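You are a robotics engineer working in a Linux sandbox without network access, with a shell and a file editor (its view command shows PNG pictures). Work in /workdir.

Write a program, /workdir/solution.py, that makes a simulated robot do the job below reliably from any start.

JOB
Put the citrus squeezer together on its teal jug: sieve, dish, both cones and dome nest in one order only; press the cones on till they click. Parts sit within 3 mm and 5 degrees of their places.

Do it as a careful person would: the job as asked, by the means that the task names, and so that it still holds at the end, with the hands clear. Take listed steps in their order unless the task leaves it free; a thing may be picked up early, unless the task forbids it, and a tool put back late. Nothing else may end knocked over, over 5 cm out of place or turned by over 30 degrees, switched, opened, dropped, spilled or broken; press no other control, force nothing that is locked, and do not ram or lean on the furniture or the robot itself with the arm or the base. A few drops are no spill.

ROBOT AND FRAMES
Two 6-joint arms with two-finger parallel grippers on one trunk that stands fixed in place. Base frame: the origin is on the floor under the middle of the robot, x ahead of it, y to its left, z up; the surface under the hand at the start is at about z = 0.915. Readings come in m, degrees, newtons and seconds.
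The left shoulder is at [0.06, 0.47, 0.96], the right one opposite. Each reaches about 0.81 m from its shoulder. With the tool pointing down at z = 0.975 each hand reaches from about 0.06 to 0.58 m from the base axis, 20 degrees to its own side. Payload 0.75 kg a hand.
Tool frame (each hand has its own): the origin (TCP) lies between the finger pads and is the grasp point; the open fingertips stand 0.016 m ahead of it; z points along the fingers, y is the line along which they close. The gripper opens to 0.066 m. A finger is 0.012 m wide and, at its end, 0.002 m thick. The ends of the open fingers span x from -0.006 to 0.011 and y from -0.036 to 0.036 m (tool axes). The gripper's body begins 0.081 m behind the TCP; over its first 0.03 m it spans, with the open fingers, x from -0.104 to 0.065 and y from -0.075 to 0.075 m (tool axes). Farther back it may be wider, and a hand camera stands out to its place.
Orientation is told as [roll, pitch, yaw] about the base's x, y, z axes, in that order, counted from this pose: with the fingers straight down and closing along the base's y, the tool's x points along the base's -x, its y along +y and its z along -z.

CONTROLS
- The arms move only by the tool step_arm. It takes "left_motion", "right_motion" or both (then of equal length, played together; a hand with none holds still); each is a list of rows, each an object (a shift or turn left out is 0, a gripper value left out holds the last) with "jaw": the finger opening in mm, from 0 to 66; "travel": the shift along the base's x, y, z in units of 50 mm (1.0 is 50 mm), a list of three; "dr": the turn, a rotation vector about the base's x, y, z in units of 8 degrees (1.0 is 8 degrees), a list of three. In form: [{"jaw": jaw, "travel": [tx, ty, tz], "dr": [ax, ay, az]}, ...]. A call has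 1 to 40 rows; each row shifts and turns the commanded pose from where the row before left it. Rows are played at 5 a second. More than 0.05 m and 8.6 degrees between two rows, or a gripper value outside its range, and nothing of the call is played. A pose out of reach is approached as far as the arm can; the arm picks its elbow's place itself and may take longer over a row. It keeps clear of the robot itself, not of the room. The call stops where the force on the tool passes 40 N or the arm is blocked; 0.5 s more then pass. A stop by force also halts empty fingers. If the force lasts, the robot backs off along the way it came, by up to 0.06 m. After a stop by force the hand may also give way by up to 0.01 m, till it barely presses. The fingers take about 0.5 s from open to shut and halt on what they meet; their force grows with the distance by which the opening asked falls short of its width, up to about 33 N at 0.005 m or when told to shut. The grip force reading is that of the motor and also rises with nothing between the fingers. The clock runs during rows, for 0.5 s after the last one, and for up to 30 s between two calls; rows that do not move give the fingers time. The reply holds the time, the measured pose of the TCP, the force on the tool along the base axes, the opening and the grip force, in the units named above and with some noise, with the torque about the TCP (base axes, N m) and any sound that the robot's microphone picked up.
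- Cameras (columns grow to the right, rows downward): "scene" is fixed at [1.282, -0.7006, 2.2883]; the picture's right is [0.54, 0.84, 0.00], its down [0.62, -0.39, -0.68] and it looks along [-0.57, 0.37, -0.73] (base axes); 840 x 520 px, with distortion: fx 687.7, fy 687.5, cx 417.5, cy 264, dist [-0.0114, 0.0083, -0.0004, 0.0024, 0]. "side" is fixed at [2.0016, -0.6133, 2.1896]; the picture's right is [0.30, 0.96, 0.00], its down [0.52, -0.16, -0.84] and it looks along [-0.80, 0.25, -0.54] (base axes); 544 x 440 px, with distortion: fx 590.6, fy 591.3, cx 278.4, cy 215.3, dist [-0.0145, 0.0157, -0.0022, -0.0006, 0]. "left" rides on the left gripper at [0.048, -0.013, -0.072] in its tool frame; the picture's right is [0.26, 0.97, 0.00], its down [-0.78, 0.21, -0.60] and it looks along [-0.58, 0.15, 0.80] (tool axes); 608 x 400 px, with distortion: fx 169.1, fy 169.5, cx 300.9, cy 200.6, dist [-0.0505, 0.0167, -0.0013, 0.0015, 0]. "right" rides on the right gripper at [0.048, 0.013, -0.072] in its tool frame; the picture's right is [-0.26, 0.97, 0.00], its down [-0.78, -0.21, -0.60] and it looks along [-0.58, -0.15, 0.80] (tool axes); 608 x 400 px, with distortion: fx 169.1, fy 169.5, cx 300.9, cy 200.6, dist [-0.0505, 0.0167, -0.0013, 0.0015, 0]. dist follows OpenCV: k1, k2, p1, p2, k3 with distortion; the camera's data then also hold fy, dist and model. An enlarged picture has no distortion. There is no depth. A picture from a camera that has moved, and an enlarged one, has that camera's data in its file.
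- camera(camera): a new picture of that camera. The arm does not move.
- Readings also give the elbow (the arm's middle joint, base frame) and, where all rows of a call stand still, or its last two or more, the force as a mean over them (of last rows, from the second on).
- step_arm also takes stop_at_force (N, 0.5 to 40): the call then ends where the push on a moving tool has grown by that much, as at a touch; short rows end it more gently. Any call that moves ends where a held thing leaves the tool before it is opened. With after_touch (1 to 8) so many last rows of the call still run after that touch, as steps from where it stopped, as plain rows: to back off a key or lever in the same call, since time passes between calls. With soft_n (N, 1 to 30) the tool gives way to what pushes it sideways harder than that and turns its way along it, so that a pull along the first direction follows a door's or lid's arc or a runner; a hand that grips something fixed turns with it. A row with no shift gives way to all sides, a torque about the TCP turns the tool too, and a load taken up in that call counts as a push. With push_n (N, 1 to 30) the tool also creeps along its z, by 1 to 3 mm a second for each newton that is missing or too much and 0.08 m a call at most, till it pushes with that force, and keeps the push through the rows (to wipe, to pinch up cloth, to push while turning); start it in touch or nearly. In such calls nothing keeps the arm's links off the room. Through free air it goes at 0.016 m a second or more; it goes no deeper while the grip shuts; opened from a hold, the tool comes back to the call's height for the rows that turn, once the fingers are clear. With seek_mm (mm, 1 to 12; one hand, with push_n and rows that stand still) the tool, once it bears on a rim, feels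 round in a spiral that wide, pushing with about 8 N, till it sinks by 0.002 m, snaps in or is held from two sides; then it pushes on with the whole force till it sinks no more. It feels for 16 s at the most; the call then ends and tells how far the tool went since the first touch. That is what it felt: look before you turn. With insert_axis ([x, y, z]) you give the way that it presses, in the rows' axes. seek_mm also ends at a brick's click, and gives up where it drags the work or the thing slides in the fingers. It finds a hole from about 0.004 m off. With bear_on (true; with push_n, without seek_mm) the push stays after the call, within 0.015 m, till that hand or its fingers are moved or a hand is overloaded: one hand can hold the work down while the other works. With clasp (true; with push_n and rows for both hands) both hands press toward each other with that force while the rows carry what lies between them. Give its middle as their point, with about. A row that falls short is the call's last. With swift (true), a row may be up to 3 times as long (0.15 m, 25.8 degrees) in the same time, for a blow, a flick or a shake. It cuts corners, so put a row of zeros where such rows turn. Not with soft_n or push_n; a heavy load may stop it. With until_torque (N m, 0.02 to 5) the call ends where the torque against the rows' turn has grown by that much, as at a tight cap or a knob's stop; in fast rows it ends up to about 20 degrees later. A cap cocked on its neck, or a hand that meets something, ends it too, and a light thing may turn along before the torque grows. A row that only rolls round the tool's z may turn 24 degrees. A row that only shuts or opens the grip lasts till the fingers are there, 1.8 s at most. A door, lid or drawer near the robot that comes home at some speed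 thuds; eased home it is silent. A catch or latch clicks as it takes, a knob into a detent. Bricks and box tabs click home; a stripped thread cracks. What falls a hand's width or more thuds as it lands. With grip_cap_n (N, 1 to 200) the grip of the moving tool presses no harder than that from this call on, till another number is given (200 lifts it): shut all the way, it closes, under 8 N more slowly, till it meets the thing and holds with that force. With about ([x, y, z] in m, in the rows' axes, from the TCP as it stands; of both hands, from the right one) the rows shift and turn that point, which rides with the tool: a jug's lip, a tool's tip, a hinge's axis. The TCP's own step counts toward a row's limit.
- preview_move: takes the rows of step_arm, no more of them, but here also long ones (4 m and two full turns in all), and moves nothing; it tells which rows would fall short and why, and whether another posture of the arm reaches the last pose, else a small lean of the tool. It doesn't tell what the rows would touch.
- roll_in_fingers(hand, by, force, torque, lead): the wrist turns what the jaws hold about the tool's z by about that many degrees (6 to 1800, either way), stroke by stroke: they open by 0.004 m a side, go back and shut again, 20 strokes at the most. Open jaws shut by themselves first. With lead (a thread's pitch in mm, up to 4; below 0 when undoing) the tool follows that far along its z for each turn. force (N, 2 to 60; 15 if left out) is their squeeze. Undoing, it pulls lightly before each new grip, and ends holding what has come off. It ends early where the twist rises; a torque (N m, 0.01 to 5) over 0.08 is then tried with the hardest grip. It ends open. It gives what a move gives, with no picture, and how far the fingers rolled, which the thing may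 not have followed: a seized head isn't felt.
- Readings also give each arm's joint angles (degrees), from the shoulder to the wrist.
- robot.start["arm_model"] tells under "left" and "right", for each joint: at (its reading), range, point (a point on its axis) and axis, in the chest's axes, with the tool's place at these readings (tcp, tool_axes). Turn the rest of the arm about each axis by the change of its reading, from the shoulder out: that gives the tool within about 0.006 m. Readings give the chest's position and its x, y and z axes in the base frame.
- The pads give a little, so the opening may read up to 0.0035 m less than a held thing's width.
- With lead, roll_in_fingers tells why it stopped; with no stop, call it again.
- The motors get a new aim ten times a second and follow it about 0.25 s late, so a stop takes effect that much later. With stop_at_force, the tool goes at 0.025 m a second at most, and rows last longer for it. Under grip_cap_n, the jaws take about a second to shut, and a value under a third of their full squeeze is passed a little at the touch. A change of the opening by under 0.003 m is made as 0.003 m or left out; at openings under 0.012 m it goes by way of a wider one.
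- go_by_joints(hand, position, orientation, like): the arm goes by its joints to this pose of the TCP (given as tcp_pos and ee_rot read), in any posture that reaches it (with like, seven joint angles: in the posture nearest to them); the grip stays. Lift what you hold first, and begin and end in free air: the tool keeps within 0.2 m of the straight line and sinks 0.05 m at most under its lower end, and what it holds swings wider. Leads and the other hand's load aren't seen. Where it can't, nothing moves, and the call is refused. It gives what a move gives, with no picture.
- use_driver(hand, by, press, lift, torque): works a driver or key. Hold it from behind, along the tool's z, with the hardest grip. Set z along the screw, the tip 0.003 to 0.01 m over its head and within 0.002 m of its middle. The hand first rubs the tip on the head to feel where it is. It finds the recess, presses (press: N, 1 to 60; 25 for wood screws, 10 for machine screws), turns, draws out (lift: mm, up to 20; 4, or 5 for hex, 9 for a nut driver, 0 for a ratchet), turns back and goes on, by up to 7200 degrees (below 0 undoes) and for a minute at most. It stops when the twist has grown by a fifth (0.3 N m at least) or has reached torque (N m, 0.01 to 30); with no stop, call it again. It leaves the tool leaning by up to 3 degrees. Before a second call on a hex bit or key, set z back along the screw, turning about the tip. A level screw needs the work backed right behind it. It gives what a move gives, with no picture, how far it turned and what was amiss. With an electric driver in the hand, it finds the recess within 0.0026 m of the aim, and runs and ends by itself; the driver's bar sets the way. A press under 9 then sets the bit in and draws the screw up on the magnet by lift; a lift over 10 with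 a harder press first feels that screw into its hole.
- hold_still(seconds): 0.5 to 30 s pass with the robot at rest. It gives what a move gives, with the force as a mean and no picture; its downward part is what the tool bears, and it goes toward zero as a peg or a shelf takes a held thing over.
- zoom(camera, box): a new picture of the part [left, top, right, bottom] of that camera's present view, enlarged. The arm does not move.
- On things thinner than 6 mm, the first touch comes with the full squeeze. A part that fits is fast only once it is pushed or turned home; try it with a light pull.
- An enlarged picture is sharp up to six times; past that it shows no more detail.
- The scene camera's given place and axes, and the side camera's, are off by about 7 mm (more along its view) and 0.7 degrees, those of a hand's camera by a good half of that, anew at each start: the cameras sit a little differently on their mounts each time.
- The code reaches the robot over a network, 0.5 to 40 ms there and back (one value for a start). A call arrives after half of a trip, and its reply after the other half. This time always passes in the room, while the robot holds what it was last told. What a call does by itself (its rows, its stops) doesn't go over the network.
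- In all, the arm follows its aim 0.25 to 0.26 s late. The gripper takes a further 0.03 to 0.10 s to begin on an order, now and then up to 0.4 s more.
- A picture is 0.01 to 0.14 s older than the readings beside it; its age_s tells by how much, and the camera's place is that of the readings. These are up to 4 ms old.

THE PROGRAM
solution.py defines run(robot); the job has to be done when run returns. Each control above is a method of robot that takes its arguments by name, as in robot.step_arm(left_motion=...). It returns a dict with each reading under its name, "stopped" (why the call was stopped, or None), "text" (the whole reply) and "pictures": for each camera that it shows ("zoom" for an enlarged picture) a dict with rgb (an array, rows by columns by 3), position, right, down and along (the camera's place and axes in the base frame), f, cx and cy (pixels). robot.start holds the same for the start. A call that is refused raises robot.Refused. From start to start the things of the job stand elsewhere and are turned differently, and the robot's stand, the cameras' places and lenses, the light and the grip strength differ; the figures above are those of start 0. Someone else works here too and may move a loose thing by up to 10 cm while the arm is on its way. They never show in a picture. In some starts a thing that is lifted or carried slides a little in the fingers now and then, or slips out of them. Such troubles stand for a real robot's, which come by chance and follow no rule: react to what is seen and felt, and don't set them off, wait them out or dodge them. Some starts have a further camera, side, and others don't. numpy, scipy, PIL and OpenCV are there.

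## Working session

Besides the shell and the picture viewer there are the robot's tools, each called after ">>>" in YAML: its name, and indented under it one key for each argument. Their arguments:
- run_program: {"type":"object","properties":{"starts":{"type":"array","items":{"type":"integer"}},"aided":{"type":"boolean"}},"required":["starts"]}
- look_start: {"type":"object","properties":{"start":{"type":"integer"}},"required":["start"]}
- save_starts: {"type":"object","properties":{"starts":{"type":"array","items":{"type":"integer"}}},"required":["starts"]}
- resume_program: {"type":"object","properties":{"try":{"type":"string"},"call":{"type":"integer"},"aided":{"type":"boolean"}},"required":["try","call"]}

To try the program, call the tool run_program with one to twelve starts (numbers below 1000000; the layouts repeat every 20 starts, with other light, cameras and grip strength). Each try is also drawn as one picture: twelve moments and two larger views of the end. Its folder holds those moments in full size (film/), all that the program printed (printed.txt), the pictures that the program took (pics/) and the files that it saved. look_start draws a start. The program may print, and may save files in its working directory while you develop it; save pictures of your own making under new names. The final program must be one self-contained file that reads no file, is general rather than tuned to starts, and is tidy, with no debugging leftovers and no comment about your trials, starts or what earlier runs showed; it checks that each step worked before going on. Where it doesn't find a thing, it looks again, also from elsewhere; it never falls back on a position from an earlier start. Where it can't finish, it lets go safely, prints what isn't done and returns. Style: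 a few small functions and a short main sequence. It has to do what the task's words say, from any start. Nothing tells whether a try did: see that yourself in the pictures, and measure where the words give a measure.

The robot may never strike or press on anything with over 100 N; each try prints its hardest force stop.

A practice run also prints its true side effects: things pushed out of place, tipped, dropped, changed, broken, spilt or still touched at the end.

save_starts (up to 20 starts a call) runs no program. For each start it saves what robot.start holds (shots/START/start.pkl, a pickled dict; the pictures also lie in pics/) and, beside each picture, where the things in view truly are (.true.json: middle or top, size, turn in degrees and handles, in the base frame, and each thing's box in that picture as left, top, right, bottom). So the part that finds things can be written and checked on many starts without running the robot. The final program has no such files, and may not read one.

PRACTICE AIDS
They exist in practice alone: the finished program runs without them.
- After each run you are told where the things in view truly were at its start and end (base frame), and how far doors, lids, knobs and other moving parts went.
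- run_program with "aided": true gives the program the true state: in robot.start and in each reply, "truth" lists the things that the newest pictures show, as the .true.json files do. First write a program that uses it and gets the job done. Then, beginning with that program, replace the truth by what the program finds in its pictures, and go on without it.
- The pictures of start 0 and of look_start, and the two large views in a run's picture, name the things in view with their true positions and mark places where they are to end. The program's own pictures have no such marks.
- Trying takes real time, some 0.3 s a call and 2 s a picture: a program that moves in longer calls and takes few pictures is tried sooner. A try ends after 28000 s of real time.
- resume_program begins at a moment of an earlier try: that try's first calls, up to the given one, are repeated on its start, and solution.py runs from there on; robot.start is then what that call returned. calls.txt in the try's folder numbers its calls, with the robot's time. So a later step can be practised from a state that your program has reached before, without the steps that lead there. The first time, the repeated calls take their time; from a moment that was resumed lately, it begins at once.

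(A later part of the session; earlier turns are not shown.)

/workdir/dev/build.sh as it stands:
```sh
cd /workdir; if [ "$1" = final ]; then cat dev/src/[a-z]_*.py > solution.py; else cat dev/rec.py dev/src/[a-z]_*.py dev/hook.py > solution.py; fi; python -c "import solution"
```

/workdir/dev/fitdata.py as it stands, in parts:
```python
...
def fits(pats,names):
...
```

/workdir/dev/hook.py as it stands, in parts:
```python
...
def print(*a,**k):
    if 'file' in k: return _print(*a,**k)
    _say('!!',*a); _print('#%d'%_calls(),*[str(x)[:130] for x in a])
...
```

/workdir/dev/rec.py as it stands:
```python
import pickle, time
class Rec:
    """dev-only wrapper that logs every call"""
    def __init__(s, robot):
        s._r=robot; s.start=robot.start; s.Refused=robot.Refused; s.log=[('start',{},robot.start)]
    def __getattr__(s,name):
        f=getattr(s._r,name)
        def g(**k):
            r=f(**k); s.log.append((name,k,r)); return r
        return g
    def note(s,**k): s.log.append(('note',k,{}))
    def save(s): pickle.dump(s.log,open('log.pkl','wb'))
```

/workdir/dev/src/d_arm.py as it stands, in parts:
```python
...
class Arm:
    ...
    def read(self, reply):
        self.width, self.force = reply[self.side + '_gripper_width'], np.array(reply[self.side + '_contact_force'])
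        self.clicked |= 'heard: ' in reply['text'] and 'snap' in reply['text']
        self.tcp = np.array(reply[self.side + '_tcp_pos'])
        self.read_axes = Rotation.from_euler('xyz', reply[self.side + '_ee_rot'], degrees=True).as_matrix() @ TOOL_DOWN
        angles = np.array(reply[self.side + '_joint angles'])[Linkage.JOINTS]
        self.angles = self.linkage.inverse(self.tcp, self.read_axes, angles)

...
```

```bash
cd /workdir; for s in 122 132 133 135 139 113 134; do echo == $s; awk '/pick dome/{f=1} f' runs/038_start$s/fits.txt | cut -c1-170; done
```

```text
== 122
#276 pick dome right (np.float64(41.62268573162314), 20, 1)
[100 call 280] dome 0.70 [ 389.1 -199.8  911.8] [ 3.1  2.2 -3.2] [-0.2 -0. ] 15
[101 call 284] dome 0.70 [ 387.9 -200.   910.8] [-0.3 -0.1 -0.8] [0.2 0.1] 7.5
[102 call 286] dome 0.68 [ 388.6 -199.8  910.5] [ 0.3 -0.  -0.4] [0. 0.] 4.5
[103 call 288] dome 0.66 [ 388.6 -199.8  910.6] [-0.1 -0.1  0.2] [-0.1 -0.1] 3
[104 call 290] dome 0.64 [ 388.2 -199.7  910.6] [-0.3  0.3 -0. ] [ 0.1 -0.1] 3
[105 call 295] dome 0.59 [ 387.4 -199.5  939.8] [0.2 0.6 0.3] [0.6 0.1] 1
[105 call 295] dome 0.58 [ 387.4 -199.3  939.5] [0.2 0.8 0. ] [ 0.7 -0. ] 5
#295  picked 0.0163 [20.8  0.3 63.6] [20.3  1. ]
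[107 call 299] dish+lemon 0.75 [455.4 -56.1 963.5] [ 1.4  5.9 -4.5] [0.2 0.1] 15
[108 call 300] dome 0.60 [ 513.9 -130.  1051.2] [ 2.1 -0.  -3.7] [-6.2 -3.8] 1
[108 call 300] dome 0.60 [ 514.  -130.  1051.1] [ 2.2  0.  -3.8] [-6.1 -3.7] 5
#300 !! slide dome [ 0.7  0.6 -3.8] 2 deg
[109 call 302] dome 0.59 [ 443.1  -70.2 1094.9] [-0.9  0.8 -3.3] [ -7.8 -10.5] 1
[109 call 302] dome 0.58 [ 443.1  -70.2 1094.7] [-0.8  0.9 -3.5] [ -7.8 -10.5] 5
#302 !! slide dome [ 0.2  0.2 -3.2] 1 deg
[109 call 302] dish+lemon 0.73 [460.5 -57.5 960.7] [ 4.5 -1.6 -2.7] [-0.4  0.2] 7.5
#302   gauge dome [-17.3 -12.8 120.2] axes [ -7.8 -10.5] [-0.4  0.2] true [-20.  -19.  119.5] [13, 0] [7.9 7.5 2.4]
[110 call 305] dome 0.57 [ 460.8  -55.3 1037.8] [-0.6  0.  -0.4] [-6.3 -6. ] 1
[110 call 305] dome 0.57 [ 460.8  -55.3 1037.8] [-0.6  0.  -0.4] [-6.3 -6. ] 5
[110 call 305] dish+lemon 0.70 [459.2 -57.9 961.9] [-1.2 -0.4  1.2] [-0.5  0.6] 4.5
#305   gauge dome [ 1.7  2.5 61.9] axes [-6.3 -6. ] [-0.5  0.6] true [-1.  -2.  61.5] [8, 0] [7.5 7.9 7.8]
[111 call 307] dome 0.61 [ 458.8  -57.5 1000.3] [ 0.6 -0.   0.5] [-1.1 -1.7] 1
[111 call 307] dome 0.61 [ 458.8  -57.6 1000.5] [ 0.6 -0.2  0.6] [-1.1 -1.6] 5
[111 call 307] dish+lemon 0.53 [459.  -57.8 963.6] [-0.2  0.1  1.7] [-0.5  0.4] 4.5
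#307   gauge dome [-0.1  0.2 22.7] axes [-1.1 -1.7] [-0.5  0.4] true [ 0.  -1.  22.5] [2, 0] [-14.2 -14.7  -9.1]
[112 call 316] dome 0.60 [459.4 -57.1 988.7] [-0.4  0.2 -0.3] [-0.5 -0. ] 1
[112 call 316] dome 0.60 [459.4 -57.1 988.7] [-0.4  0.2 -0.3] [-0.5 -0. ] 5
[112 call 316] dish+lemon 0.53 [458.7 -57.9 963.4] [-0.2 -0.1 -0.2] [-0.7  0.5] 3
#316   gauge dome [ 0.9  0.8 11.3] axes [-0.5 -0. ] [-0.7  0.5] true [ 1.   0.  11.5] [0, 0] [5.6 7.1 5.9]
[113 call 318] dome 0.59 [458.8 -57.9 987.6] [ 0.2 -0.2  0. ] [-0.4  0.2] 1
[113 call 318] dome 0.60 [458.8 -57.9 987.6] [ 0.2 -0.2  0. ] [-0.4  0.2] 5
[113 call 318] dish+lemon 0.53 [458.6 -58.  963.8] [-0.2 -0.   0.4] [-0.5  0.5] 3
#318   gauge dome [ 0.3 -0.1  9.8] axes [-0.4  0.2] [-0.5  0.5] true [1.  0.  9.5] [0, 0] [2.  2.1 3. ]
[114 call 325] dome 0.60 [458.3 -58.  978.1] [ 0.1 -0.1 -0.1] [-0.1  0.6] 1
[114 call 325] dome 0.60 [458.3 -58.  978.1] [ 0.1 -0.1 -0.1] [-0.1  0.6] 5
[114 call 325] dish+lemon 0.51 [458.4 -58.4 963.8] [-0.2 -0.4 -0. ] [-0.4  1. ] 3
#325   gauge dome [-0.   0.1  0.3] axes [-0.1  0.6] [-0.4  1. ] true [0.  0.  0.5] [1, 0] [6.6 7.6 6.4]
[115 call 326] dome 0.60 [458.5 -58.  978. ] [ 0.2  0.1 -0.1] [-0.1  0.6] 1
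[115 call 326] dome 0.60 [458.5 -58.  978. ] [ 0.2  0.1 -0.1] [-0.1  0.6] 5
[115 call 326] dish+lemon 0.51 [458.6 -58.3 963.7] [ 0.2  0.1 -0.2] [-0.5  1. ] 3
#326   gauge dome [0.  0.1 0.3] axes [-0.1  0.6] [-0.5  1. ] true [0.  0.  0.5] [1, 0] [6.6 7.6 6.4]
[116 call 329] dome 0.57 [459.6 -57.  977.1] [ 1.2  1.1 -0.6] [-0.7 -0.1] 2
[116 call 329] dome 0.57 [459.6 -57.  977.3] [ 1.2  1.  -4.4] [-0.8 -0.1] 3
[116 call 329] dish+lemon 0.50 [459.3 -57.8 963.5] [ 0.8  0.5 -0.2] [-0.5  0.9] 2
#329   seated dome [ 0.4  0.6 -0.4] [-0.2 -1. ] true [ 0.   0.  -0.5] [0, 0]
== 132
#263 pick dome left (np.float64(41.087929371382614), 20, 1)
[95 call 267] dish+lemon 0.24 [609.2 196.  984.3] [-6.8  2.  16.3] [ 3.  -2.4] 15
[96 call 268] dome 0.70 [495.5 213.  915.9] [1.5 1.  0.9] [-0.1 -0.9] 15
[97 call 271] dome 0.63 [494.2 209.1 916. ] [-0.8 -0.6 -0.1] [0.  0.1] 7.5
[98 call 274] dome 0.64 [494.1 208.8 916.6] [-0.2 -0.5  0.6] [-0.2  0.2] 4.5
[99 call 276] dome 0.62 [493.4 208.9 916.3] [-0.4 -0.2 -0.3] [0. 0.] 3
[100 call 278] dome 0.59 [493.5 208.7 915.7] [ 0.2 -0.2 -0.6] [0.1 0.1] 3
[101 call 286] dome 0.57 [492.9 210.6 938.4] [ 0.3 -0.1  0.3] [ 1.  -0.8] 1
[101 call 286] dome 0.57 [492.9 210.6 938.4] [ 0.3 -0.1  0.3] [ 1.  -0.8] 5
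#286  picked 0.0163 [21.5 -0.1 63.8] [20.8  1. ]
[103 call 290] dish+lemon 0.75 [329.1  95.6 968.3] [3.1 3.6 0.3] [0.2 0.3] 15
[104 call 291] dome 0.59 [ 255.8   51.2 1067.1] [0.1 0.3 0.1] [ 2.4 -4.9] 1
[104 call 291] dome 0.59 [ 255.8   51.2 1067.1] [0.1 0.3 0.1] [ 2.4 -4.9] 5
[105 call 293] dome 0.58 [ 315.6  109.8 1104.5] [ 0.1 -0.4 -3.6] [-0.   0.3] 1
[105 call 293] dome 0.59 [ 315.6  109.7 1104.1] [ 0.1 -0.5 -4. ] [0.1 0.3] 5
#293 !! slide dome [ 0.1 -0.2 -3.6] 0 deg
[105 call 293] dish+lemon 0.58 [331.5  95.9 968.6] [ 1.9 -0.5 -0.1] [-0. -0.] 7.5
#293   gauge dome [-15.9  13.9 121.8] axes [-0.   0.3] [-0. -0.] true [-15.   14.  121.5] [0, 0] [  7.2 -10.7   7.8]
[106 call 295] dome 0.60 [ 331.2   97.5 1044.3] [-0.2 -0.1 -0.3] [0.4 0.1] 1
[106 call 295] dome 0.60 [ 331.2   97.5 1044.3] [-0.2 -0.1 -0.3] [0.4 0.1] 5
[106 call 295] dish+lemon 0.62 [330.9  95.8 968.7] [-0.6 -0.1  0. ] [0.2 0.1] 4.5
#295   gauge dome [ 0.3  1.6 61.7] axes [0.4 0.1] [0.2 0.1] true [ 1.   2.  61.5] [0, 0] [ 0.1 -2.8  5.3]
[107 call 297] dome 0.60 [ 332.2   97.7 1008.6] [-0.1  0.3 -0.6] [ 0.  -0.5] 1
[107 call 297] dome 0.60 [ 332.2   97.6 1008.5] [-0.1  0.3 -0.6] [ 0.  -0.5] 5
[107 call 297] dish+lemon 0.61 [330.8  95.7 968.6] [-0.1 -0.1 -0.1] [-0.1  0.1] 4.5
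#297   gauge dome [ 1.4  1.9 26. ] axes [ 0.  -0.5] [-0.1  0.1] true [ 2.   2.  25.5] [0, 0] [  9.4 -10.7   5. ]
[108 call 300] dome 0.61 [330.7  95.  992.7] [ 0.4 -0.5  0.4] [-0.2  0.5] 1
[108 call 300] dome 0.61 [330.7  95.  992.7] [ 0.4 -0.5  0.4] [-0.2  0.5] 5
[108 call 300] dish+lemon 0.64 [330.7  95.6 969. ] [-0.1 -0.1  0.4] [ 0. -0.] 3
#300   gauge dome [ 0.  -0.7  9.8] axes [-0.2  0.5] [ 0. -0.] true [0.  0.  9.5] [1, 0] [ 2.1 -2.   1.4]
[109 call 305] dome 0.63 [330.7  95.7 985.8] [ 0.1  0.  -0. ] [-0.2  0.4] 1
[109 call 305] dome 0.63 [330.7  95.7 985.8] [ 0.1  0.  -0. ] [-0.2  0.4] 5
[109 call 305] dish+lemon 0.59 [330.7  95.8 969. ] [ 0.   0.2 -0. ] [0.1 0.1] 3
#305   gauge dome [-0.  -0.2  2.8] axes [-0.2  0.4] [0.1 0.1] true [0.  0.  2.5] [0, 0] [ 4.8 -5.8  5.2]
[110 call 308] dome 0.61 [329.9  96.1 982.6] [-0.5 -0.2 -0.1] [0.  0.3] 1
[110 call 308] dome 0.61 [329.9  96.1 982.5] [-0.5 -0.2 -0.1] [0.  0.3] 5
[110 call 308] dish+lemon 0.61 [330.4  95.8 968.8] [-0.3 -0.  -0.1] [0.1 0. ] 3
#308   gauge dome [-0.6  0.3 -0.3] axes [0.  0.3] [0.1 0. ] true [-1.   1.  -0.5] [0, 0] [ 1.6 -3.1  1.4]
[111 call 311] dome 0.62 [330.1  96.4 983.2] [-0.3  0.6  0.4] [-0.2  0.1] 2
[111 call 311] dome 0.62 [330.1  96.4 983.2] [-0.3  0.6 -3.6] [-0.2  0.1] 3
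[111 call 311] dish+lemon 0.52 [330.6  96.  968.7] [ 0.2  0.2 -0.1] [ 0.1 -0.1] 2
#311   seated dome [-0.5  0.5  0.5] [-0.3  0.1] true [-1.   1.  -0.5] [0, 0]
== 133
#264 pick dome right (np.float64(42.19795598287712), 25, 1)
[94 call 269] dome 0.64 [311.4 102.9 916.3] [1.4 0.9 1.3] [-0.4 -0.8] 15
[95 call 273] dome 0.63 [310.3  99.9 915.5] [ 0.2 -0.2  0.5] [-0.  -0.1] 7.5
[96 call 276] dome 0.65 [309.5  99.3 915.1] [-0.6 -0.3 -0.4] [0.  0.1] 4.5
[97 call 282] dome 0.63 [310.   99.1 914.4] [ 0.5 -0.4 -0.7] [0.1 0.1] 3
[98 call 285] dome 0.57 [310.   99.8 915.3] [-0.2  0.6  0.9] [ 0.1 -0.1] 3
[99 call 289] dome 0.56 [308.9  99.9 945.7] [0.5 0.4 0.2] [-0.3 -0.1] 1
[99 call 289] dome 0.56 [308.9  99.9 945.7] [0.5 0.4 0.2] [-0.3 -0.1] 5
#289  picked 0.016 [24.9 -0.  62.7] [25.  1.]
[101 call 293] dish+lemon 0.80 [435.  -48.7 966.8] [-1.   3.3 -1.2] [0.3 0.8] 15
[102 call 294] dome 0.56 [ 494.3 -122.2 1067.7] [ 0.3 -1.1 -3.8] [-1.6 -1.2] 1
[102 call 294] dome 0.56 [ 494.3 -122.2 1067.5] [ 0.3 -1.1 -3.9] [-1.6 -1.2] 5
#294 !! slide dome [ 0.7  0.1 -3.7] 1 deg
[103 call 296] dome 0.48 [ 419.3  -65.8 1103.3] [-0.6  0.6  0.3] [-3.2 -4.1] 1
[103 call 296] dome 0.48 [ 419.3  -65.8 1103.3] [-0.6  0.6  0.3] [-3.3 -4.1] 5
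[103 call 296] dish+lemon 0.70 [436.9 -42.8 970.8] [1.  3.6 3.2] [-0.6 -0.6] 7.5
#296   gauge dome [-17.4 -22.9 118.5] axes [-3.2 -4.1] [-0.6 -0.6] true [-19.  -22.  120.5] [5, 0] [11.9 13.2  9.4]
[104 call 298] dome 0.48 [ 436.2  -44.3 1046.1] [ 0.5 -0.1 -0.5] [-1.8 -1.4] 1
[104 call 298] dome 0.48 [ 436.2  -44.3 1046.1] [ 0.5 -0.1 -0.6] [-1.8 -1.4] 5
[104 call 298] dish+lemon 0.72 [437.1 -44.5 966.8] [ 0.3 -1.7 -4. ] [-0.2 -0.2] 4.5
#298   gauge dome [-0.9  0.2 65.3] axes [-1.8 -1.4] [-0.2 -0.2] true [-2.   1.  64.5] [2, 0] [-11.2 -13.3  -8.1]
[105 call 300] dome 0.52 [ 435.4  -42.4 1007.5] [-0.3 -0.4 -0.4] [0.2 0.3] 1
[105 call 300] dome 0.52 [ 435.4  -42.4 1007.5] [-0.3 -0.4 -0.5] [0.2 0.3] 5
[105 call 300] dish+lemon 0.63 [436.3 -44.6 964.9] [-0.8 -0.2 -1.9] [ 0.  -0.4] 4.5
#300   gauge dome [-0.9  2.4 28.6] axes [0.2 0.3] [ 0.  -0.4] true [-2.   4.  25.5] [1, 0] [1.5 3.6 4.9]
[106 call 309] dome 0.51 [435.5 -45.2 990.5] [-0.2  0.6  0. ] [0.5 0.3] 1
[106 call 309] dome 0.51 [435.5 -45.2 990.5] [-0.2  0.6  0. ] [0.5 0.3] 5
[106 call 309] dish+lemon 0.53 [436.5 -45.  968.4] [ 0.2 -0.3  3.5] [-0.3 -0.3] 3
#309   gauge dome [-0.9 -0.2  8.2] axes [0.5 0.3] [-0.3 -0.3] true [-1.   0.   8.5] [1, 0] [-5.  -5.4 -7.6]
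[107 call 318] dome 0.50 [435.8 -44.6 992.7] [-0.  -0.1  0.2] [ 0.5 -0. ] 1
[107 call 318] dome 0.50 [435.8 -44.7 992.7] [-0.  -0.1  0.2] [ 0.5 -0. ] 5
[107 call 318] dish+lemon 0.54 [436.5 -44.8 967.9] [-0.   0.1 -0.5] [-0.3 -0.4] 3
#318   gauge dome [-0.7  0.3 10.8] axes [ 0.5 -0. ] [-0.3 -0.4] true [-1.   1.  11.5] [1, 0] [1.8 3.5 0.8]
[108 call 323] dome 0.54 [436.8 -44.9 984. ] [ 0.1  0.1 -0.4] [0.6 0. ] 1
[108 call 323] dome 0.54 [436.8 -44.9 984. ] [ 0.1  0.1 -0.4] [0.6 0. ] 5
[108 call 323] dish+lemon 0.55 [436.5 -44.9 967.8] [ 0.  -0.1 -0. ] [-0.3 -0.6] 3
#323   gauge dome [0.3 0.1 2.2] axes [0.6 0. ] [-0.3 -0.6] true [0.  1.  2.5] [1, 0] [ 9.4 10.   5.6]
[109 call 325] dome 0.51 [437.  -46.1 983.5] [-0.   0.1  0.4] [0.5 0.2] 1
[109 call 325] dome 0.52 [437.1 -46.1 983.5] [-0.   0.1  0.4] [0.4 0.2] 5
[109 call 325] dish+lemon 0.53 [436.5 -45.1 968.2] [ 0.  -0.2  0.3] [-0.2 -0.4] 3
#325   gauge dome [ 0.6 -0.9  1.4] axes [0.5 0.2] [-0.2 -0.4] true [0.  0.  1.5] [1, 0] [4.  5.1 0.3]
[110 call 328] dome 0.58 [437.1 -45.4 983.4] [ 0.6 -0.2  1.2] [-0.4 -0.5] 2
[110 call 328] dome 0.58 [437.1 -45.4 983.4] [ 0.6 -0.2 -2.8] [-0.4 -0.5] 3
[110 call 328] dish+lemon 0.58 [436.5 -44.8 969.1] [-0.1  0.3  0.9] [-0.1 -0.4] 2
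#328   seated dome [ 0.7 -0.5  0.3] [-0.3 -0.1] true [ 0.   0.  -0.5] [0, 0]
== 135
#351 pick dome right (np.float64(42.67177355284197), 20, 1)
[110 call 355] dome 0.67 [430.6   7.2 916.4] [ 0.6 -0.8  1.4] [-0.6 -0.8] 15
[111 call 358] dome 0.69 [428.7   5.4 914. ] [ 0.3  1.3 -1.2] [ 0.  -0.1] 7.5
[112 call 360] dome 0.66 [427.5   4.4 912.8] [-1.3 -0.9 -1.2] [0.2 0.4] 4.5
[113 call 363] dome 0.65 [427.7   5.8 916. ] [-0.2  0.6  3.2] [-0.1 -0.3] 3
[114 call 367] dome 0.61 [427.8   5.2 916. ] [ 0.3 -0.1 -0. ] [-0.3  0.1] 3
[115 call 371] dome 0.57 [427.2   4.3 949.3] [ 0.3 -0.3  0.8] [-0. -0.] 1
[115 call 371] dome 0.57 [427.2   4.3 949.4] [ 0.3 -0.3  0.9] [-0.1 -0. ] 5
#371  picked 0.0163 [20.3 -0.6 63.4] [19.5  1. ]
[117 call 375] dish+lemon 0.81 [ 429.  -186.9  968.2] [-1.   9.1  0.2] [0.9 0.7] 15
[118 call 376] dome 0.57 [ 483.5 -262.7 1069.9] [ 0.2 -0.1 -0.8] [2.3 2.6] 1
[118 call 376] dome 0.57 [ 483.5 -262.7 1069.8] [ 0.2 -0.1 -0.9] [2.3 2.6] 5
[119 call 378] dome 0.55 [ 416.3 -198.1 1105.9] [-0.3 -0.1  0.1] [-0.3 -0.2] 1
[119 call 378] dome 0.55 [ 416.3 -198.1 1105.9] [-0.3 -0.1  0.1] [-0.3 -0.2] 5
[119 call 378] dish+lemon 0.62 [ 431.9 -184.5  969.7] [0.2 0.4 1.5] [0.6 0.2] 7.5
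#378   gauge dome [-15.7 -13.6 122.2] axes [-0.3 -0.2] [0.6 0.2] true [-16.  -13.  123.5] [1, 0] [ 1.9  0.8 -5.2]
[120 call 380] dome 0.55 [ 430.8 -183.7 1048. ] [ 0.2  0.5 -0.1] [-0.5 -0.3] 1
[120 call 380] dome 0.55 [ 430.8 -183.7 1048. ] [ 0.2  0.5 -0.1] [-0.5 -0.3] 5
[120 call 380] dish+lemon 0.67 [ 432.2 -184.4  967.5] [ 0.3  0.1 -2.2] [0.4 0.1] 4.5
#380   gauge dome [-1.4  0.6 66.5] axes [-0.5 -0.3] [0.4 0.1] true [-1.   1.  65.5] [0, 0] [1.2 0.3 5.5]
[121 call 383] dome 0.56 [ 430.4 -184.9 1003. ] [-0.4 -0.1 -3.3] [0.6 0.3] 1
[121 call 383] dome 0.57 [ 430.5 -184.9 1002.4] [-0.2 -0.1 -4. ] [0.8 0.5] 5
#383 !! slide dome [-0.3 -0.2 -3.3] 0 deg
[121 call 383] dish+lemon 0.55 [ 431.7 -184.8  969. ] [-0.5 -0.5  1.4] [-0.2  0.1] 4.5
#383   gauge dome [-1.2 -0.1 20.1] axes [0.6 0.3] [-0.2  0.1] true [-1.   0.  20.5] [2, 0] [-3.9 -2.7 -7.2]
[122 call 386] dome 0.54 [ 432.1 -184.3  991.6] [ 0.2  0.1 -0.7] [ 0.1 -0.1] 1
[122 call 386] dome 0.54 [ 432.1 -184.4  992. ] [ 0.2 -0.  -0.2] [-0.2 -0.1] 5
[122 call 386] dish+lemon 0.57 [ 431.5 -184.7  967.6] [-0.2  0.1 -1.3] [-0.1 -0.1] 3
#386   gauge dome [ 0.7  0.4 10. ] axes [ 0.1 -0.1] [-0.1 -0.1] true [1.  0.  9.5] [1, 0] [7.4 6.8 5.2]
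[123 call 391] dome 0.57 [ 431.1 -184.9  985.3] [-0.2 -0.1  0.6] [ 0.1 -0.1] 1
[123 call 391] dome 0.57 [ 431.1 -184.9  985.3] [-0.2 -0.1  0.7] [ 0.1 -0.1] 5
[123 call 391] dish+lemon 0.56 [ 431.4 -184.6  968.5] [-0.1  0.   0.9] [-0.2  0.2] 3
#391   gauge dome [-0.2 -0.3  2.8] axes [ 0.1 -0.1] [-0.2  0.2] true [0.  0.  2.5] [1, 0] [7.2 6.1 5.1]
[124 call 393] dome 0.59 [ 431.1 -185.2  983.6] [-0.2 -0.2 -0.4] [ 0.2 -0.1] 1
[124 call 393] dome 0.58 [ 431.1 -185.2  983.5] [-0.2 -0.1 -0.6] [ 0.3 -0.1] 5
[124 call 393] dish+lemon 0.57 [ 431.2 -185.   968.4] [-0.2 -0.3 -0.2] [-0.3  0.4] 3
#393   gauge dome [-0.1 -0.3  1.2] axes [ 0.2 -0.1] [-0.3  0.4] true [0.  0.  1.5] [1, 0] [7.3 6.4 5.3]
[125 call 396] dome 0.59 [ 432.2 -184.6  983.3] [1.1 0.3 0.9] [-0.6 -0.2] 2
[125 call 396] dome 0.59 [ 432.2 -184.6  983.3] [ 1.1  0.3 -3. ] [-0.6 -0.2] 3
[125 call 396] dish+lemon 0.52 [ 431.3 -184.8  969.3] [0.2 0.2 1. ] [-0.3  0.4] 2
#396   seated dome [ 0.9  0.1 -0. ] [-0.4 -0.6] true [ 0.   0.  -0.5] [0, 0]
== 139
#271 pick dome right (np.float64(35.215889708258565), 20, 1)
[101 call 276] dome 0.67 [309.3 -14.2 917.7] [-0.7  1.8  2.7] [-0.6 -2.5] 15
[102 call 280] dome 0.65 [307.3 -24.  915.5] [ 0.1 -1.  -0.1] [-0.6  0.3] 7.5
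[103 call 283] dome 0.63 [305.1 -22.3 915.3] [-0.5  1.1 -0.1] [ 0.1 -0.2] 4.5
[104 call 286] dome 0.65 [304.8 -22.  915.6] [-0.5  0.7  0.3] [-0.1 -0.1] 3
[105 call 293] dome 0.61 [304.5 -22.2 915.5] [-0.1  0.1 -0.1] [-0.1 -0. ] 3
[106 call 298] dome 0.56 [304.5 -23.6 943. ] [ 1.3 -0.5  0.9] [-0.6  0.4] 1
[106 call 298] dome 0.56 [304.5 -23.7 943.2] [ 1.3 -0.6  1.1] [-0.7  0.5] 5
#298  picked 0.0163 [20.6 -1.6 64.2] [19.7  1. ]
[108 call 302] dish+lemon 0.81 [402.2 -31.8 964.6] [-1.8  2.2 -3.4] [1.4 2.7] 15
[109 call 303] dome 0.58 [ 472.1  -91.2 1062.8] [0.1 0.3 0.1] [-5.9 -7.6] 1
[109 call 303] dome 0.58 [ 472.1  -91.2 1062.8] [0.1 0.3 0.1] [-5.9 -7.6] 5
[110 call 305] dome 0.52 [ 394.4  -37.7 1099.3] [-1.   0.6 -4.8] [ -7.1 -10.1] 1
[110 call 305] dome 0.52 [ 394.4  -37.7 1099.1] [-0.9  0.7 -5.1] [ -7. -10.] 5
#305 !! slide dome [-0.2  0.9 -4.7] 1 deg
[110 call 305] dish+lemon 0.71 [411.5 -17.3 969.1] [5.4 7.  2.5] [-0.6 -1.1] 7.5
#305   gauge dome [-17.  -20.2 116.3] axes [ -7.1 -10.1] [-0.6 -1.1] true [-19.  -22.  115.5] [11, 0] [-0.3 -0.5 -7.5]
[111 call 307] dome 0.54 [ 412.   -17.2 1045.2] [ 0.1 -0.  -0.3] [-5.8 -7.1] 1
[111 call 307] dome 0.54 [ 412.   -17.2 1045.2] [ 0.1 -0.  -0.3] [-5.8 -7.1] 5
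[111 call 307] dish+lemon 0.74 [410.7 -17.9 969.1] [-0.8 -0.6 -0. ] [-0.7 -1.2] 4.5
#307   gauge dome [ 1.5  1.  62.1] axes [-5.8 -7.1] [-0.7 -1.2] true [ 0.  -1.  61.5] [8, 0] [-10.4 -15.2 -10.6]
[112 call 309] dome 0.53 [ 409.9  -18.3 1008.7] [ 0.  -0.2 -0.7] [-1.6 -2.2] 1
[112 call 309] dome 0.53 [ 409.9  -18.3 1008.7] [ 0.  -0.2 -0.7] [-1.6 -2.2] 5
[112 call 309] dish+lemon 0.61 [410.3 -18.7 968. ] [-0.4 -0.8 -1.1] [-0.6 -1.3] 4.5
#309   gauge dome [-0.2  0.7 26.7] axes [-1.6 -2.2] [-0.6 -1.3] true [ 0.   1.  26.5] [1, 0] [-12.3 -16.5 -10.4]
[113 call 318] dome 0.52 [409.4 -18.4 997. ] [ 0.1 -0.   0.7] [-0.4 -0.3] 1
[113 call 318] dome 0.51 [409.4 -18.4 997.1] [ 0.1 -0.   0.8] [-0.4 -0.3] 5
[113 call 318] dish+lemon 0.56 [410.  -19.  968.5] [-0.3 -0.3  0.5] [-0.5 -1.4] 3
#318   gauge dome [-0.5  0.9 14.6] axes [-0.4 -0.3] [-0.5 -1.4] true [ 0.   2.  14.5] [1, 0] [ -8.7 -11.7  -9.6]
[114 call 327] dome 0.51 [409.9 -19.6 992.3] [ 0.  -0.1 -0.2] [-0.2 -0.1] 1
[114 call 327] dome 0.51 [409.9 -19.6 992.3] [ 0.  -0.1 -0.2] [-0.2 -0.1] 5
[114 call 327] dish+lemon 0.58 [409.9 -19.3 968.4] [-0.1 -0.3 -0.1] [-0.3 -1.6] 3
#327   gauge dome [0.1 0.1 9.9] axes [-0.2 -0.1] [-0.3 -1.6] true [1.  1.  9.5] [1, 0] [ -8.9 -12.5  -9.9]
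[115 call 331] dome 0.49 [409.1 -20.2 985.3] [-0.3  0.4  0.2] [0.2 0.1] 1
[115 call 331] dome 0.49 [409.1 -20.2 985.3] [-0.2  0.4  0.1] [0.1 0.1] 5
[115 call 331] dish+lemon 0.57 [409.9 -19.5 968. ] [ 0.  -0.2 -0.3] [-0.7 -0.6] 3
#331   gauge dome [-0.7 -0.6  3.3] axes [0.2 0.1] [-0.7 -0.6] true [0.  0.  2.5] [2, 0] [6.  9.7 4.7]
[116 call 336] dome 0.53 [411.1 -17.9 981.6] [ 0.6  1.1 -0.8] [-0.4 -1.2] 1
[116 call 336] dome 0.53 [411.2 -17.9 981.5] [ 0.6  1.2 -0.8] [-0.4 -1.2] 5
[116 call 336] dish+lemon 0.58 [410.5 -18.6 968.1] [0.6 0.8 0.1] [-0.4 -0.9] 3
#336   gauge dome [ 0.7  0.9 -0.6] axes [-0.4 -1.2] [-0.4 -0.9] true [ 1.   1.  -0.5] [0, 0] [ 0.6 -1.   1.2]
[117 call 339] dome 0.57 [411.4 -17.8 982.6] [1.  1.1 0.4] [-0.8 -1.5] 2
[117 call 339] dome 0.57 [411.4 -17.8 982.6] [ 1.   1.1 -3.6] [-0.8 -1.5] 3
[117 call 339] dish+lemon 0.58 [410.8 -18.3 968.7] [0.3 0.3 0.5] [-0.3 -1.3] 2
#339   seated dome [ 0.7  0.8 -0.1] [-0.5 -0.2] true [ 1.   0.  -0.5] [0, 0]
== 113
#250 pick dome right (np.float64(42.15689400181508), 25, 1)
[92 call 255] dome 0.59 [311.  102.8 916. ] [1.  0.8 1. ] [-0.4 -1. ] 15
[93 call 258] dome 0.61 [310.   99.  914.8] [ 0.5 -0.2  0.4] [0.1 0.1] 7.5
[94 call 260] dome 0.59 [310.1  99.  915.2] [-0.1 -0.1  0.4] [0. 0.] 4.5
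[95 call 264] dome 0.57 [310.   99.1 914.9] [-0.2  0.1 -0.3] [0.2 0.1] 3
[96 call 273] dome 0.56 [310.2  99.2 914.7] [-0.1 -0.1 -0.2] [-0.1 -0. ] 3
[97 call 282] dome 0.52 [307.8  98.1 940.2] [-0.1 -0.7  0.7] [0.4 0.1] 1
[97 call 282] dome 0.52 [307.8  98.1 940.3] [-0.1 -0.7  0.7] [0.4 0.1] 5
#282  picked 0.0162 [24.9 -0.3 62.9] [24.6  1. ]
[99 call 286] dish+lemon 0.79 [434.3 -49.9 967.2] [-3.7  2.1 -0.8] [0.3 0.6] 15
[100 call 287] dome 0.56 [ 492.8 -121.4 1071. ] [0.5 0.6 0.1] [-2.2 -2.9] 1
[100 call 287] dome 0.56 [ 492.8 -121.4 1071. ] [0.5 0.6 0.1] [-2.2 -2.9] 5
[101 call 289] dome 0.50 [ 420.5  -67.6 1101.4] [-0.5  0.1 -0.1] [-3.6 -4.1] 1
[101 call 289] dome 0.50 [ 420.5  -67.6 1101.4] [-0.5  0.1 -0.1] [-3.6 -4.1] 5
[101 call 289] dish+lemon 0.69 [436.2 -46.8 967.8] [ 1.1  1.2 -0.1] [-0.4  0. ] 7.5
#289   gauge dome [-15.5 -20.8 119.5] axes [-3.6 -4.1] [-0.4  0. ] true [-17.  -22.  118.5] [5, 0] [ 0.3  0.7 -7. ]
[102 call 291] dome 0.51 [ 435.3  -48.5 1045.5] [ 0.3 -0.2 -0.1] [-1.4 -0.9] 1
[102 call 291] dome 0.51 [ 435.3  -48.5 1045.5] [ 0.3 -0.2 -0.1] [-1.4 -0.9] 5
[102 call 291] dish+lemon 0.69 [436.1 -46.9 967.8] [-0.  -0.1 -0. ] [-0.1 -0.1] 4.5
#291   gauge dome [-0.8 -1.5 63.7] axes [-1.4 -0.9] [-0.1 -0.1] true [-1.  -2.  63.5] [1, 0] [-12.1 -14.9 -11.8]
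[103 call 293] dome 0.50 [ 434.8  -45.3 1007.9] [ 0.2 -0.8 -2.9] [-0.1  0.4] 1
[103 call 293] dome 0.50 [ 434.8  -45.3 1007.7] [ 0.2 -0.8 -3.2] [0.1 0.4] 5
[103 call 293] dish+lemon 0.56 [435.7 -47.3 967.2] [-0.4 -0.4 -0.6] [-0.1 -0.1] 4.5
#293   gauge dome [-0.9  2.  26.8] axes [-0.1  0.4] [-0.1 -0.1] true [-1.   2.  25.5] [1, 0] [1.3 2.3 5.1]
[104 call 302] dome 0.49 [435.6 -48.1 991.2] [0.3 0.5 0.5] [0.1 0.2] 1
[104 call 302] dome 0.49 [435.5 -48.1 991.2] [0.2 0.4 0.5] [0.2 0.2] 5
[104 call 302] dish+lemon 0.53 [435.6 -47.2 968.4] [-0.1  0.1  1.2] [-0.2 -0.3] 3
#302   gauge dome [ 0.  -0.8  8.8] axes [0.1 0.2] [-0.2 -0.3] true [ 0.  -1.   8.5] [1, 0] [-4.7 -5.6 -7.7]
[105 call 305] dome 0.48 [435.5 -47.1 992.3] [-0.5 -0.3 -0.1] [0.1 0.1] 1
[105 call 305] dome 0.48 [435.5 -47.1 992.3] [-0.5 -0.3 -0.1] [0.1 0.1] 5
[105 call 305] dish+lemon 0.54 [435.6 -47.1 968.4] [-0.   0.1  0. ] [-0.1 -0.5] 3
#305   gauge dome [-0.1  0.1  9.9] axes [0.1 0.1] [-0.1 -0.5] true [0.  0.  9.5] [1, 0] [ 0.4  0.9 -1.4]
[106 call 310] dome 0.51 [435.5 -46.7 985.4] [ 0.1  0.4 -0.2] [0.2 0.2] 1
[106 call 310] dome 0.51 [435.5 -46.7 985.4] [ 0.1  0.4 -0.2] [0.2 0.2] 5
[106 call 310] dish+lemon 0.57 [435.5 -47.1 968.1] [-0.1  0.  -0.3] [-0.1 -0.5] 3
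#310   gauge dome [0.  0.5 3.4] axes [0.2 0.2] [-0.1 -0.5] true [0.  1.  3.5] [1, 0] [7.2 9.8 6. ]
[107 call 312] dome 0.53 [436.1 -46.7 982.9] [-0.1  0.1  0.3] [ 0.2 -0. ] 1
[107 call 312] dome 0.53 [436.1 -46.7 982.9] [-0.1  0.1  0.3] [ 0.2 -0. ] 5
[107 call 312] dish+lemon 0.55 [435.9 -46.5 968.6] [0.3 0.6 0.5] [0.3 0.2] 3
#312   gauge dome [ 0.2 -0.2  0.4] axes [ 0.2 -0. ] [0.3 0.2] true [1.  0.  0.5] [1, 1] [10.9 12.4  9.5]
[108 call 315] dome 0.56 [437.  -46.5 982.3] [ 1.  -0.1 -0.3] [-0.5 -0.4] 2
[108 call 315] dome 0.56 [437.  -46.5 982.3] [ 1.  -0.1 -4.2] [-0.5 -0.4] 3
[108 call 315] dish+lemon 0.52 [436.  -46.7 968.2] [ 0.2 -0.3 -0.4] [0.  0.1] 2
#315   seated dome [0.9 0.2 0.1] [-0.6 -0.5] true [ 1.   0.  -0.5] [0, 0]
== 134
#258 pick dome left (np.float64(39.703793353825745), 20, 1)
[96 call 262] dome 0.77 [339.4 126.5 914.3] [ 1.4  0.5 -0.7] [-0.2 -0. ] 15
[97 call 265] dome 0.71 [339.6 126.2 914.3] [ 0.8 -0.2  0. ] [-0.   0.2] 7.5
[98 call 267] dome 0.68 [339.4 126.8 914.6] [-0.1  0.1  0.3] [-0.1 -0. ] 4.5
[99 call 270] dome 0.65 [339.5 126.6 914.6] [ 0.2 -0.1 -0. ] [-0.2 -0.1] 3
[100 call 273] dome 0.59 [339.  126.4 914.1] [-0.3 -0.1 -0.4] [0.2 0. ] 3
[101 call 278] dome 0.56 [340.  126.5 941.6] [ 0.  -0.4  0.2] [ 0.4 -0.3] 1
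[101 call 278] dome 0.56 [340.  126.6 942.2] [ 0.1 -0.3  0.8] [ 0.  -0.2] 5
#278  picked 0.0164 [21.4  0.1 63.4] [21.3  1. ]
[103 call 282] dish+lemon 0.79 [378.3 247.7 967.4] [ 2.3 -0.3 -0.6] [0.3 0.1] 15
[104 call 283] dome 0.56 [ 322.5  176.3 1066.1] [-0.3  0.5 -0.3] [ 4.1 -3.4] 1
[104 call 283] dome 0.57 [ 322.5  176.3 1066.1] [-0.3  0.5 -0.3] [ 4.1 -3.4] 5
[105 call 285] dome 0.54 [ 360.   261.1 1105.1] [ 0.1 -0.4  0.3] [ 0.3 -0.1] 1
[105 call 285] dome 0.54 [ 360.   261.1 1105.1] [ 0.1 -0.4  0.3] [ 0.3 -0.1] 5
[105 call 285] dish+lemon 0.60 [378.3 246.8 966.9] [-0.9 -1.1 -0.9] [ 0.2 -0.1] 7.5
#285   gauge dome [-18.3  14.3 124.2] axes [ 0.3 -0.1] [ 0.2 -0.1] true [-19.   14.  123.5] [0, 0] [ 1.9 -2.8 -4.7]
[106 call 287] dome 0.52 [ 379.2  249.  1042.1] [ 0.2 -0.1 -0. ] [ 0.1 -0.1] 1
[106 call 287] dome 0.52 [ 379.2  249.  1042.1] [ 0.2 -0.1 -0. ] [ 0.2 -0.1] 5
[106 call 287] dish+lemon 0.63 [378.5 247.  967.2] [0.2 0.2 0.4] [ 0.3 -0.1] 4.5
#287   gauge dome [ 0.6  2.  60.8] axes [ 0.1 -0.1] [ 0.3 -0.1] true [ 0.   2.  60.5] [0, 0] [0.2 1.1 3.3]
[107 call 289] dome 0.56 [ 377.2  247.3 1009.3] [-0.2  0.2  0.2] [-0.1 -0.1] 1
[107 call 289] dome 0.56 [ 377.2  247.3 1009.3] [-0.2  0.2  0.2] [-0.1 -0.1] 5
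[107 call 289] dish+lemon 0.63 [378.7 247.3 967. ] [ 0.1  0.3 -0.3] [ 0.1 -0.1] 4.5
#289   gauge dome [-1.5  0.  28.3] axes [-0.1 -0.1] [ 0.1 -0.1] true [-2.   0.  27.5] [0, 0] [10.6 -6.   3.9]
[108 call 293] dome 0.57 [378.9 247.4 990.7] [-0.  -0.1  0. ] [-0.3  0.1] 1
[108 call 293] dome 0.56 [378.9 247.3 990.2] [ 0.  -0.2 -0.5] [-0.   0.1] 5
[108 call 293] dish+lemon 0.56 [378.4 247.  967.5] [-0.2 -0.3  0.5] [0.4 0. ] 3
#293   gauge dome [0.4 0.4 9.3] axes [-0.3  0.1] [0.4 0. ] true [0.  1.  9.5] [0, 0] [-2.3  2.9 -5. ]
[109 call 298] dome 0.60 [378.7 247.4 984.6] [0.2 0.1 0. ] [-0.4  0.2] 1
[109 call 298] dome 0.60 [378.7 247.4 984.6] [0.2 0.1 0. ] [-0.4  0.2] 5
[109 call 298] dish+lemon 0.54 [378.5 247.2 967.3] [ 0.   0.2 -0.1] [0.3 0.1] 3
#298   gauge dome [0.2 0.2 3.3] axes [-0.4  0.2] [0.3 0.1] true [0.  1.  3.5] [0, 0] [ 4.5 -2.6  4.8]
[110 call 300] dome 0.60 [378.7 247.4 982.6] [-0.1 -0.2 -0.1] [-0.3  0.3] 1
[110 call 300] dome 0.60 [378.7 247.4 982.6] [-0.1 -0.2 -0.1] [-0.3  0.3] 5
[110 call 300] dish+lemon 0.48 [377.9 247.3 968.1] [-0.6  0.2  0.8] [ 2.6 -0.6] 3
#300   gauge dome [0.2 0.2 0.5] axes [-0.3  0.3] [ 2.6 -0.6] true [0.  1.  0.5] [0, 0] [ 3.9 -3.   3.9]
[111 call 303] dome 0.63 [378.1 247.5 982.4] [-0.4  0.3  0.3] [0.1 0.1] 2
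[111 call 303] dome 0.63 [378.1 247.5 982.4] [-0.6  0.3 -3.7] [0.1 0.1] 3
[111 call 303] dish+lemon 0.45 [377.5 247.2 968.9] [-0.4 -0.1  0.8] [ 2.5 -0.4] 2
#303   seated dome [-0.   0.4 -0.6] [-2.4  0.5] true [ 0.   1.  -0.5] [0, 0]
```

```bash
cd /workdir; for r in 019 020 021 022 023 024 025 032 038; do n=$(ls -d runs/${r}_* 2>/dev/null | wc -l); echo "== $r ($n tries)"; grep -h "slide\|DROPPED" runs/${r}_*/printed.txt 2>/dev/null | awk '{print $2,$3}' | sort | uniq -c; done; grep "slide" runs/032_*/printed.txt runs/02[0-5]_*/printed.txt
```

```text
== 019 (12 tries)
      2 slide dome
      1 slide sieve
== 020 (12 tries)
      1 slide dish
      1 slide dome
      1 slide lemon
      2 slide lime
      1 slide sieve
== 021 (12 tries)
      2 slide dome
      1 slide sieve
== 022 (4 tries)
      2 DROPPED lemon
      4 slide dish
      1 slide lemon
      2 slide sieve
== 023 (4 tries)
      4 DROPPED dish
      2 DROPPED dome
      2 DROPPED lemon
      4 DROPPED lime
      4 DROPPED sieve
== 024 (4 tries)
      2 DROPPED lemon
      4 DROPPED lime
      1 slide sieve
== 025 (12 tries)
      1 slide dish
      1 slide lemon
      2 slide lime
      6 slide sieve
== 032 (12 tries)
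      1 DROPPED lime
      1 slide dome
      1 slide lemon
      1 slide lime
      4 slide sieve
== 038 (10 tries)
      6 slide dome
      1 slide lime
runs/032_start121/printed.txt:#44 slide sieve [-2.5  0.4 -2.5] 4 deg
runs/032_start121/printed.txt:#51 slide sieve [1.7 0.3 2.4] 5 deg
runs/032_start121/printed.txt:#275 slide lemon cone [-0.5  0.5 -3.1] 2 deg
runs/032_start122/printed.txt:#59 slide sieve [ 0.3  1.3 -0.3] 5 deg
runs/032_start122/printed.txt:#156 slide lime cone [ 0.8  0.4 -9.1] 10 deg
runs/032_start127/printed.txt:#57 slide sieve [-0.9  3.1  2. ] 2 deg
runs/032_start130/printed.txt:#346 slide dome [-0.   0.3 -5.2] 0 deg
runs/020_start16/printed.txt:#159 slide lime cone [-1.2  0.5 -0.4] 7 deg
runs/020_start17/printed.txt:#43 slide sieve [-2.2 -1.5  2. ] 1 deg
runs/020_start28/printed.txt:#149 slide dish [ 0.2 -0.5 -5.3] 1 deg
runs/020_start28/printed.txt:#263 slide lemon cone [ 1.1  0.8 -1.3] 5 deg
runs/020_start29/printed.txt:#224 slide lime cone [-1.6  2.2  2.8] 1 deg
runs/020_start42/printed.txt:#280 slide dome [ 0.2  0.2 -3.4] 0 deg
runs/021_start47/printed.txt:#323 slide dome [-0.9  1.2 -3.4] 1 deg
runs/021_start47/printed.txt:#325 slide dome [ 1.2 -0.9 -3.6] 0 deg
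runs/021_start54/printed.txt:#46 slide sieve [ 1.6 -2.4  1.4] 1 deg
runs/022_start17/printed.txt:#174 slide dish [ -0.2   0.1 -12.9] 0 deg
runs/022_start42/printed.txt:#86 slide sieve [-2.8 -1.9  0.5] 1 deg
runs/022_start42/printed.txt:#221 slide dish [ -0.    0.1 -10.5] 1 deg
runs/022_start54/printed.txt:#47 slide sieve [-1.8  1.9  1.8] 1 deg
runs/022_start54/printed.txt:#153 slide dish [  0.3  -0.  -10.8] 1 deg
runs/022_start56/printed.txt:#191 slide dish [ 0.2  0.1 -9.1] 0 deg
runs/022_start56/printed.txt:#355 slide lemon cone [-2.  -5.8 -2.1] 6 deg
runs/024_start52/printed.txt:#94 slide sieve [-3.   1.5  0.6] 2 deg
runs/025_start57/printed.txt:#44 slide sieve [-2.7 -2.2  0.8] 1 deg
runs/025_start59/printed.txt:#195 slide lime cone [ 0.6  0.2 -0.2] 5 deg
runs/025_start60/printed.txt:#48 slide sieve [ 0.   0.7 -1. ] 4 deg
runs/025_start60/printed.txt:#100 slide sieve [-2.4 -0.1 -7.1] 12 deg
runs/025_start60/printed.txt:#106 slide sieve [2.3 1.9 6.2] 12 deg
runs/025_start62/printed.txt:#232 slide lemon cone [-1.3  0.4 -8.8] 6 deg
runs/025_start63/printed.txt:#179 slide lime cone [-0.1 -0.7  1.5] 6 deg
runs/025_start65/printed.txt:#67 slide sieve [-1.7 -2.5  0.4] 0 deg
runs/025_start67/printed.txt:#63 slide sieve [-2.   1.8  1.6] 2 deg
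runs/025_start68/printed.txt:#154 slide dish [1.3 2.  3.7] 1 deg
```

```bash
cd /workdir; python - <<'E'
import re,glob
# z-shifts of the held dome between consecutive 'still' fits
for run in ('025','024','032','038'):
    for d in sorted(glob.glob(f'runs/{run}_*')):
        try: L=open(d+'/fits.txt').read().split('\n')
        except: continue
        out=[];on=False
        for l in L:
            if 'pick dome' in l: on=True
            m=re.match(r'\[(\d+) call (\d+)\] dome ([\d.]+) \[(.*?)\] \[(.*?)\] \[(.*?)\] 1$',l)
            if on and m: out.append(float(m.group(5).split()[2]))
        w=[l.split()[2] for l in L if 'picked' in l]
        print(d[5:],w[-1:],out)
E
```

```text
025_start57 ['0.0163'] [0.0, 0.1, -0.4, 0.1, 0.1, -0.0, 0.2, -0.4, 0.3]
025_start58 ['0.016'] [-0.0, 0.1, 0.1, -0.2, -0.1, 0.0, 0.2, 0.0]
025_start59 ['0.0164'] [1.0, 0.6, -0.6, 0.2, -0.4, -0.3, -0.1, 0.4]
025_start60 ['0.0163'] [-0.1, 0.4, 0.0, -0.1, 0.2, 0.6, -0.4, -0.0]
025_start61 ['0.0163'] [2.1, 0.9, -0.6, 0.1, 0.1, -0.5, 0.2, 0.0, -0.1, -0.2]
025_start62 ['0.0161'] [1.0, -0.2, -0.2, -0.3, -0.3, 0.3, -0.3, 0.0, 0.1, -0.1, 0.3]
025_start63 ['0.0162'] [0.9, -0.2, -0.1, 0.0, -0.1, 0.2, 0.1, 0.2]
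025_start64 ['0.0163'] [0.9, -0.5, 0.2, 0.3, -0.4, 0.0, -0.1, -0.1, 0.6, -0.3, -0.3]
025_start65 ['0.0163'] [2.4, 0.3, 0.1, -0.2, 0.1, -0.0, -0.1, -0.2]
025_start66 ['0.0162'] [-0.3, -0.2, 0.4, -0.2, 0.4, -0.2, 0.5, -0.3]
025_start67 ['0.016'] [0.3, -0.7, 0.2, -0.1, 0.4, -0.2, 0.0, 0.2, 0.1]
025_start68 ['0.0163'] [0.2, 0.3, 0.2, -0.3, -0.4, -0.1, 0.2, 0.0, -0.2]
024_start41 ['0.016'] [0.6, -0.2, 0.0, 0.7, -0.0, -0.1, -0.2, 0.1, -0.0, 0.0, -0.0, -0.1]
024_start45 ['0.0084'] []
024_start52 ['0.0085'] []
024_start55 ['0.016'] [0.6, -0.2, -0.1, 0.9, 0.5, -0.3, -0.2, -0.1, -0.2, 0.1, -0.0, -0.0]
032_start120 ['0.0162'] [0.5, -0.6, -0.1, -0.2, 0.3, -0.2, 0.6, -0.1]
032_start121 ['0.0162'] [0.5, 0.1, -0.1, 0.3, -0.2, 0.0, 0.1, 0.3]
032_start122 ['0.0288'] []
032_start123 ['0.0163'] [0.6, 0.4, -0.4, 0.5, -0.2, -0.3, -0.3, 0.5]
032_start124 ['0.0164'] [1.5, 0.2, 0.8, 0.5, -0.3, -0.1, 0.1, 0.2, 0.3, -0.4]
032_start125 ['0.0162'] [0.4, -0.2, 0.0, 0.2, -0.2, 0.0, 0.1, 0.2, -0.2]
032_start126 ['0.0163'] [0.6, -0.1, 0.2, 0.1, -0.0, -0.1, -0.1, 0.2]
032_start127 ['0.0161'] [0.3, -0.8, 0.5, -0.1, -0.0, 0.3, -0.3, 0.3]
032_start128 ['0.0161'] [0.9, -0.1, -0.5, 0.0, 0.1, -0.2, 0.2, 0.1, -0.1, -0.1]
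032_start129 ['0.0163'] [0.1, 0.4, -0.4, -0.3, 0.2, 0.2, -0.1, -0.0]
032_start130 ['0.0163'] [0.3, -0.8, 0.4, 0.3, -5.2, -0.3, -0.4, 0.1, 0.4, -0.1]
032_start131 ['0.0164'] [0.7, -0.7, 0.4, 0.1, -0.3, 0.0, -0.0, -0.0]
038_start113 ['0.0162'] [0.7, 0.1, -0.1, -0.1, -2.9, 0.5, -0.1, -0.2, 0.3]
038_start122 ['0.0163'] [0.3, -3.7, -3.3, -0.4, 0.5, -0.3, 0.0, -0.1, -0.1]
038_start132 ['0.0163'] [0.3, 0.1, -3.6, -0.3, -0.6, 0.4, -0.0, -0.1]
038_start133 ['0.016'] [0.2, -3.8, 0.3, -0.5, -0.4, 0.0, 0.2, -0.4, 0.4]
038_start134 ['0.0164'] [0.2, -0.3, 0.3, -0.0, 0.2, 0.0, 0.0, -0.1]
038_start135 ['0.0163'] [0.8, -0.8, 0.1, -0.1, -3.3, -0.7, 0.6, -0.4]
038_start136 ['0.0163'] [0.6, 0.3, -0.7, -0.0, 0.0, 0.3, -0.0, -0.0]
038_start137 ['0.0164'] [0.7, 0.1, 0.2, -0.1, 0.4, -0.1, -0.2, -0.1, 0.1, -0.3]
038_start138 ['0.0162'] [0.1, -0.2, 0.4, -0.1, -0.1, 0.2, -0.1, 0.4]
038_start139 ['0.0163'] [0.9, 0.1, -4.8, -0.3, -0.7, 0.7, -0.2, 0.2, -0.8]
```

```bash
cd /workdir; awk 'length>120' dev/src/*.py; sh dev/build.sh final; wc -l solution.py; grep -n "open(\|pickle\|truth\|import " solution.py; python -m pyflakes solution.py 2>/dev/null; cp solution.py dev/final_039.py; cp -r dev/src dev/src_039
```

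```text
1008 solution.py
7:from contextlib import suppress
8:from dataclasses import dataclass, replace
9:from typing import NamedTuple, Optional
11:import cv2
12:import numpy as np
13:from scipy.ndimage import gaussian_filter1d
14:from scipy.spatial.transform import Rotation
```

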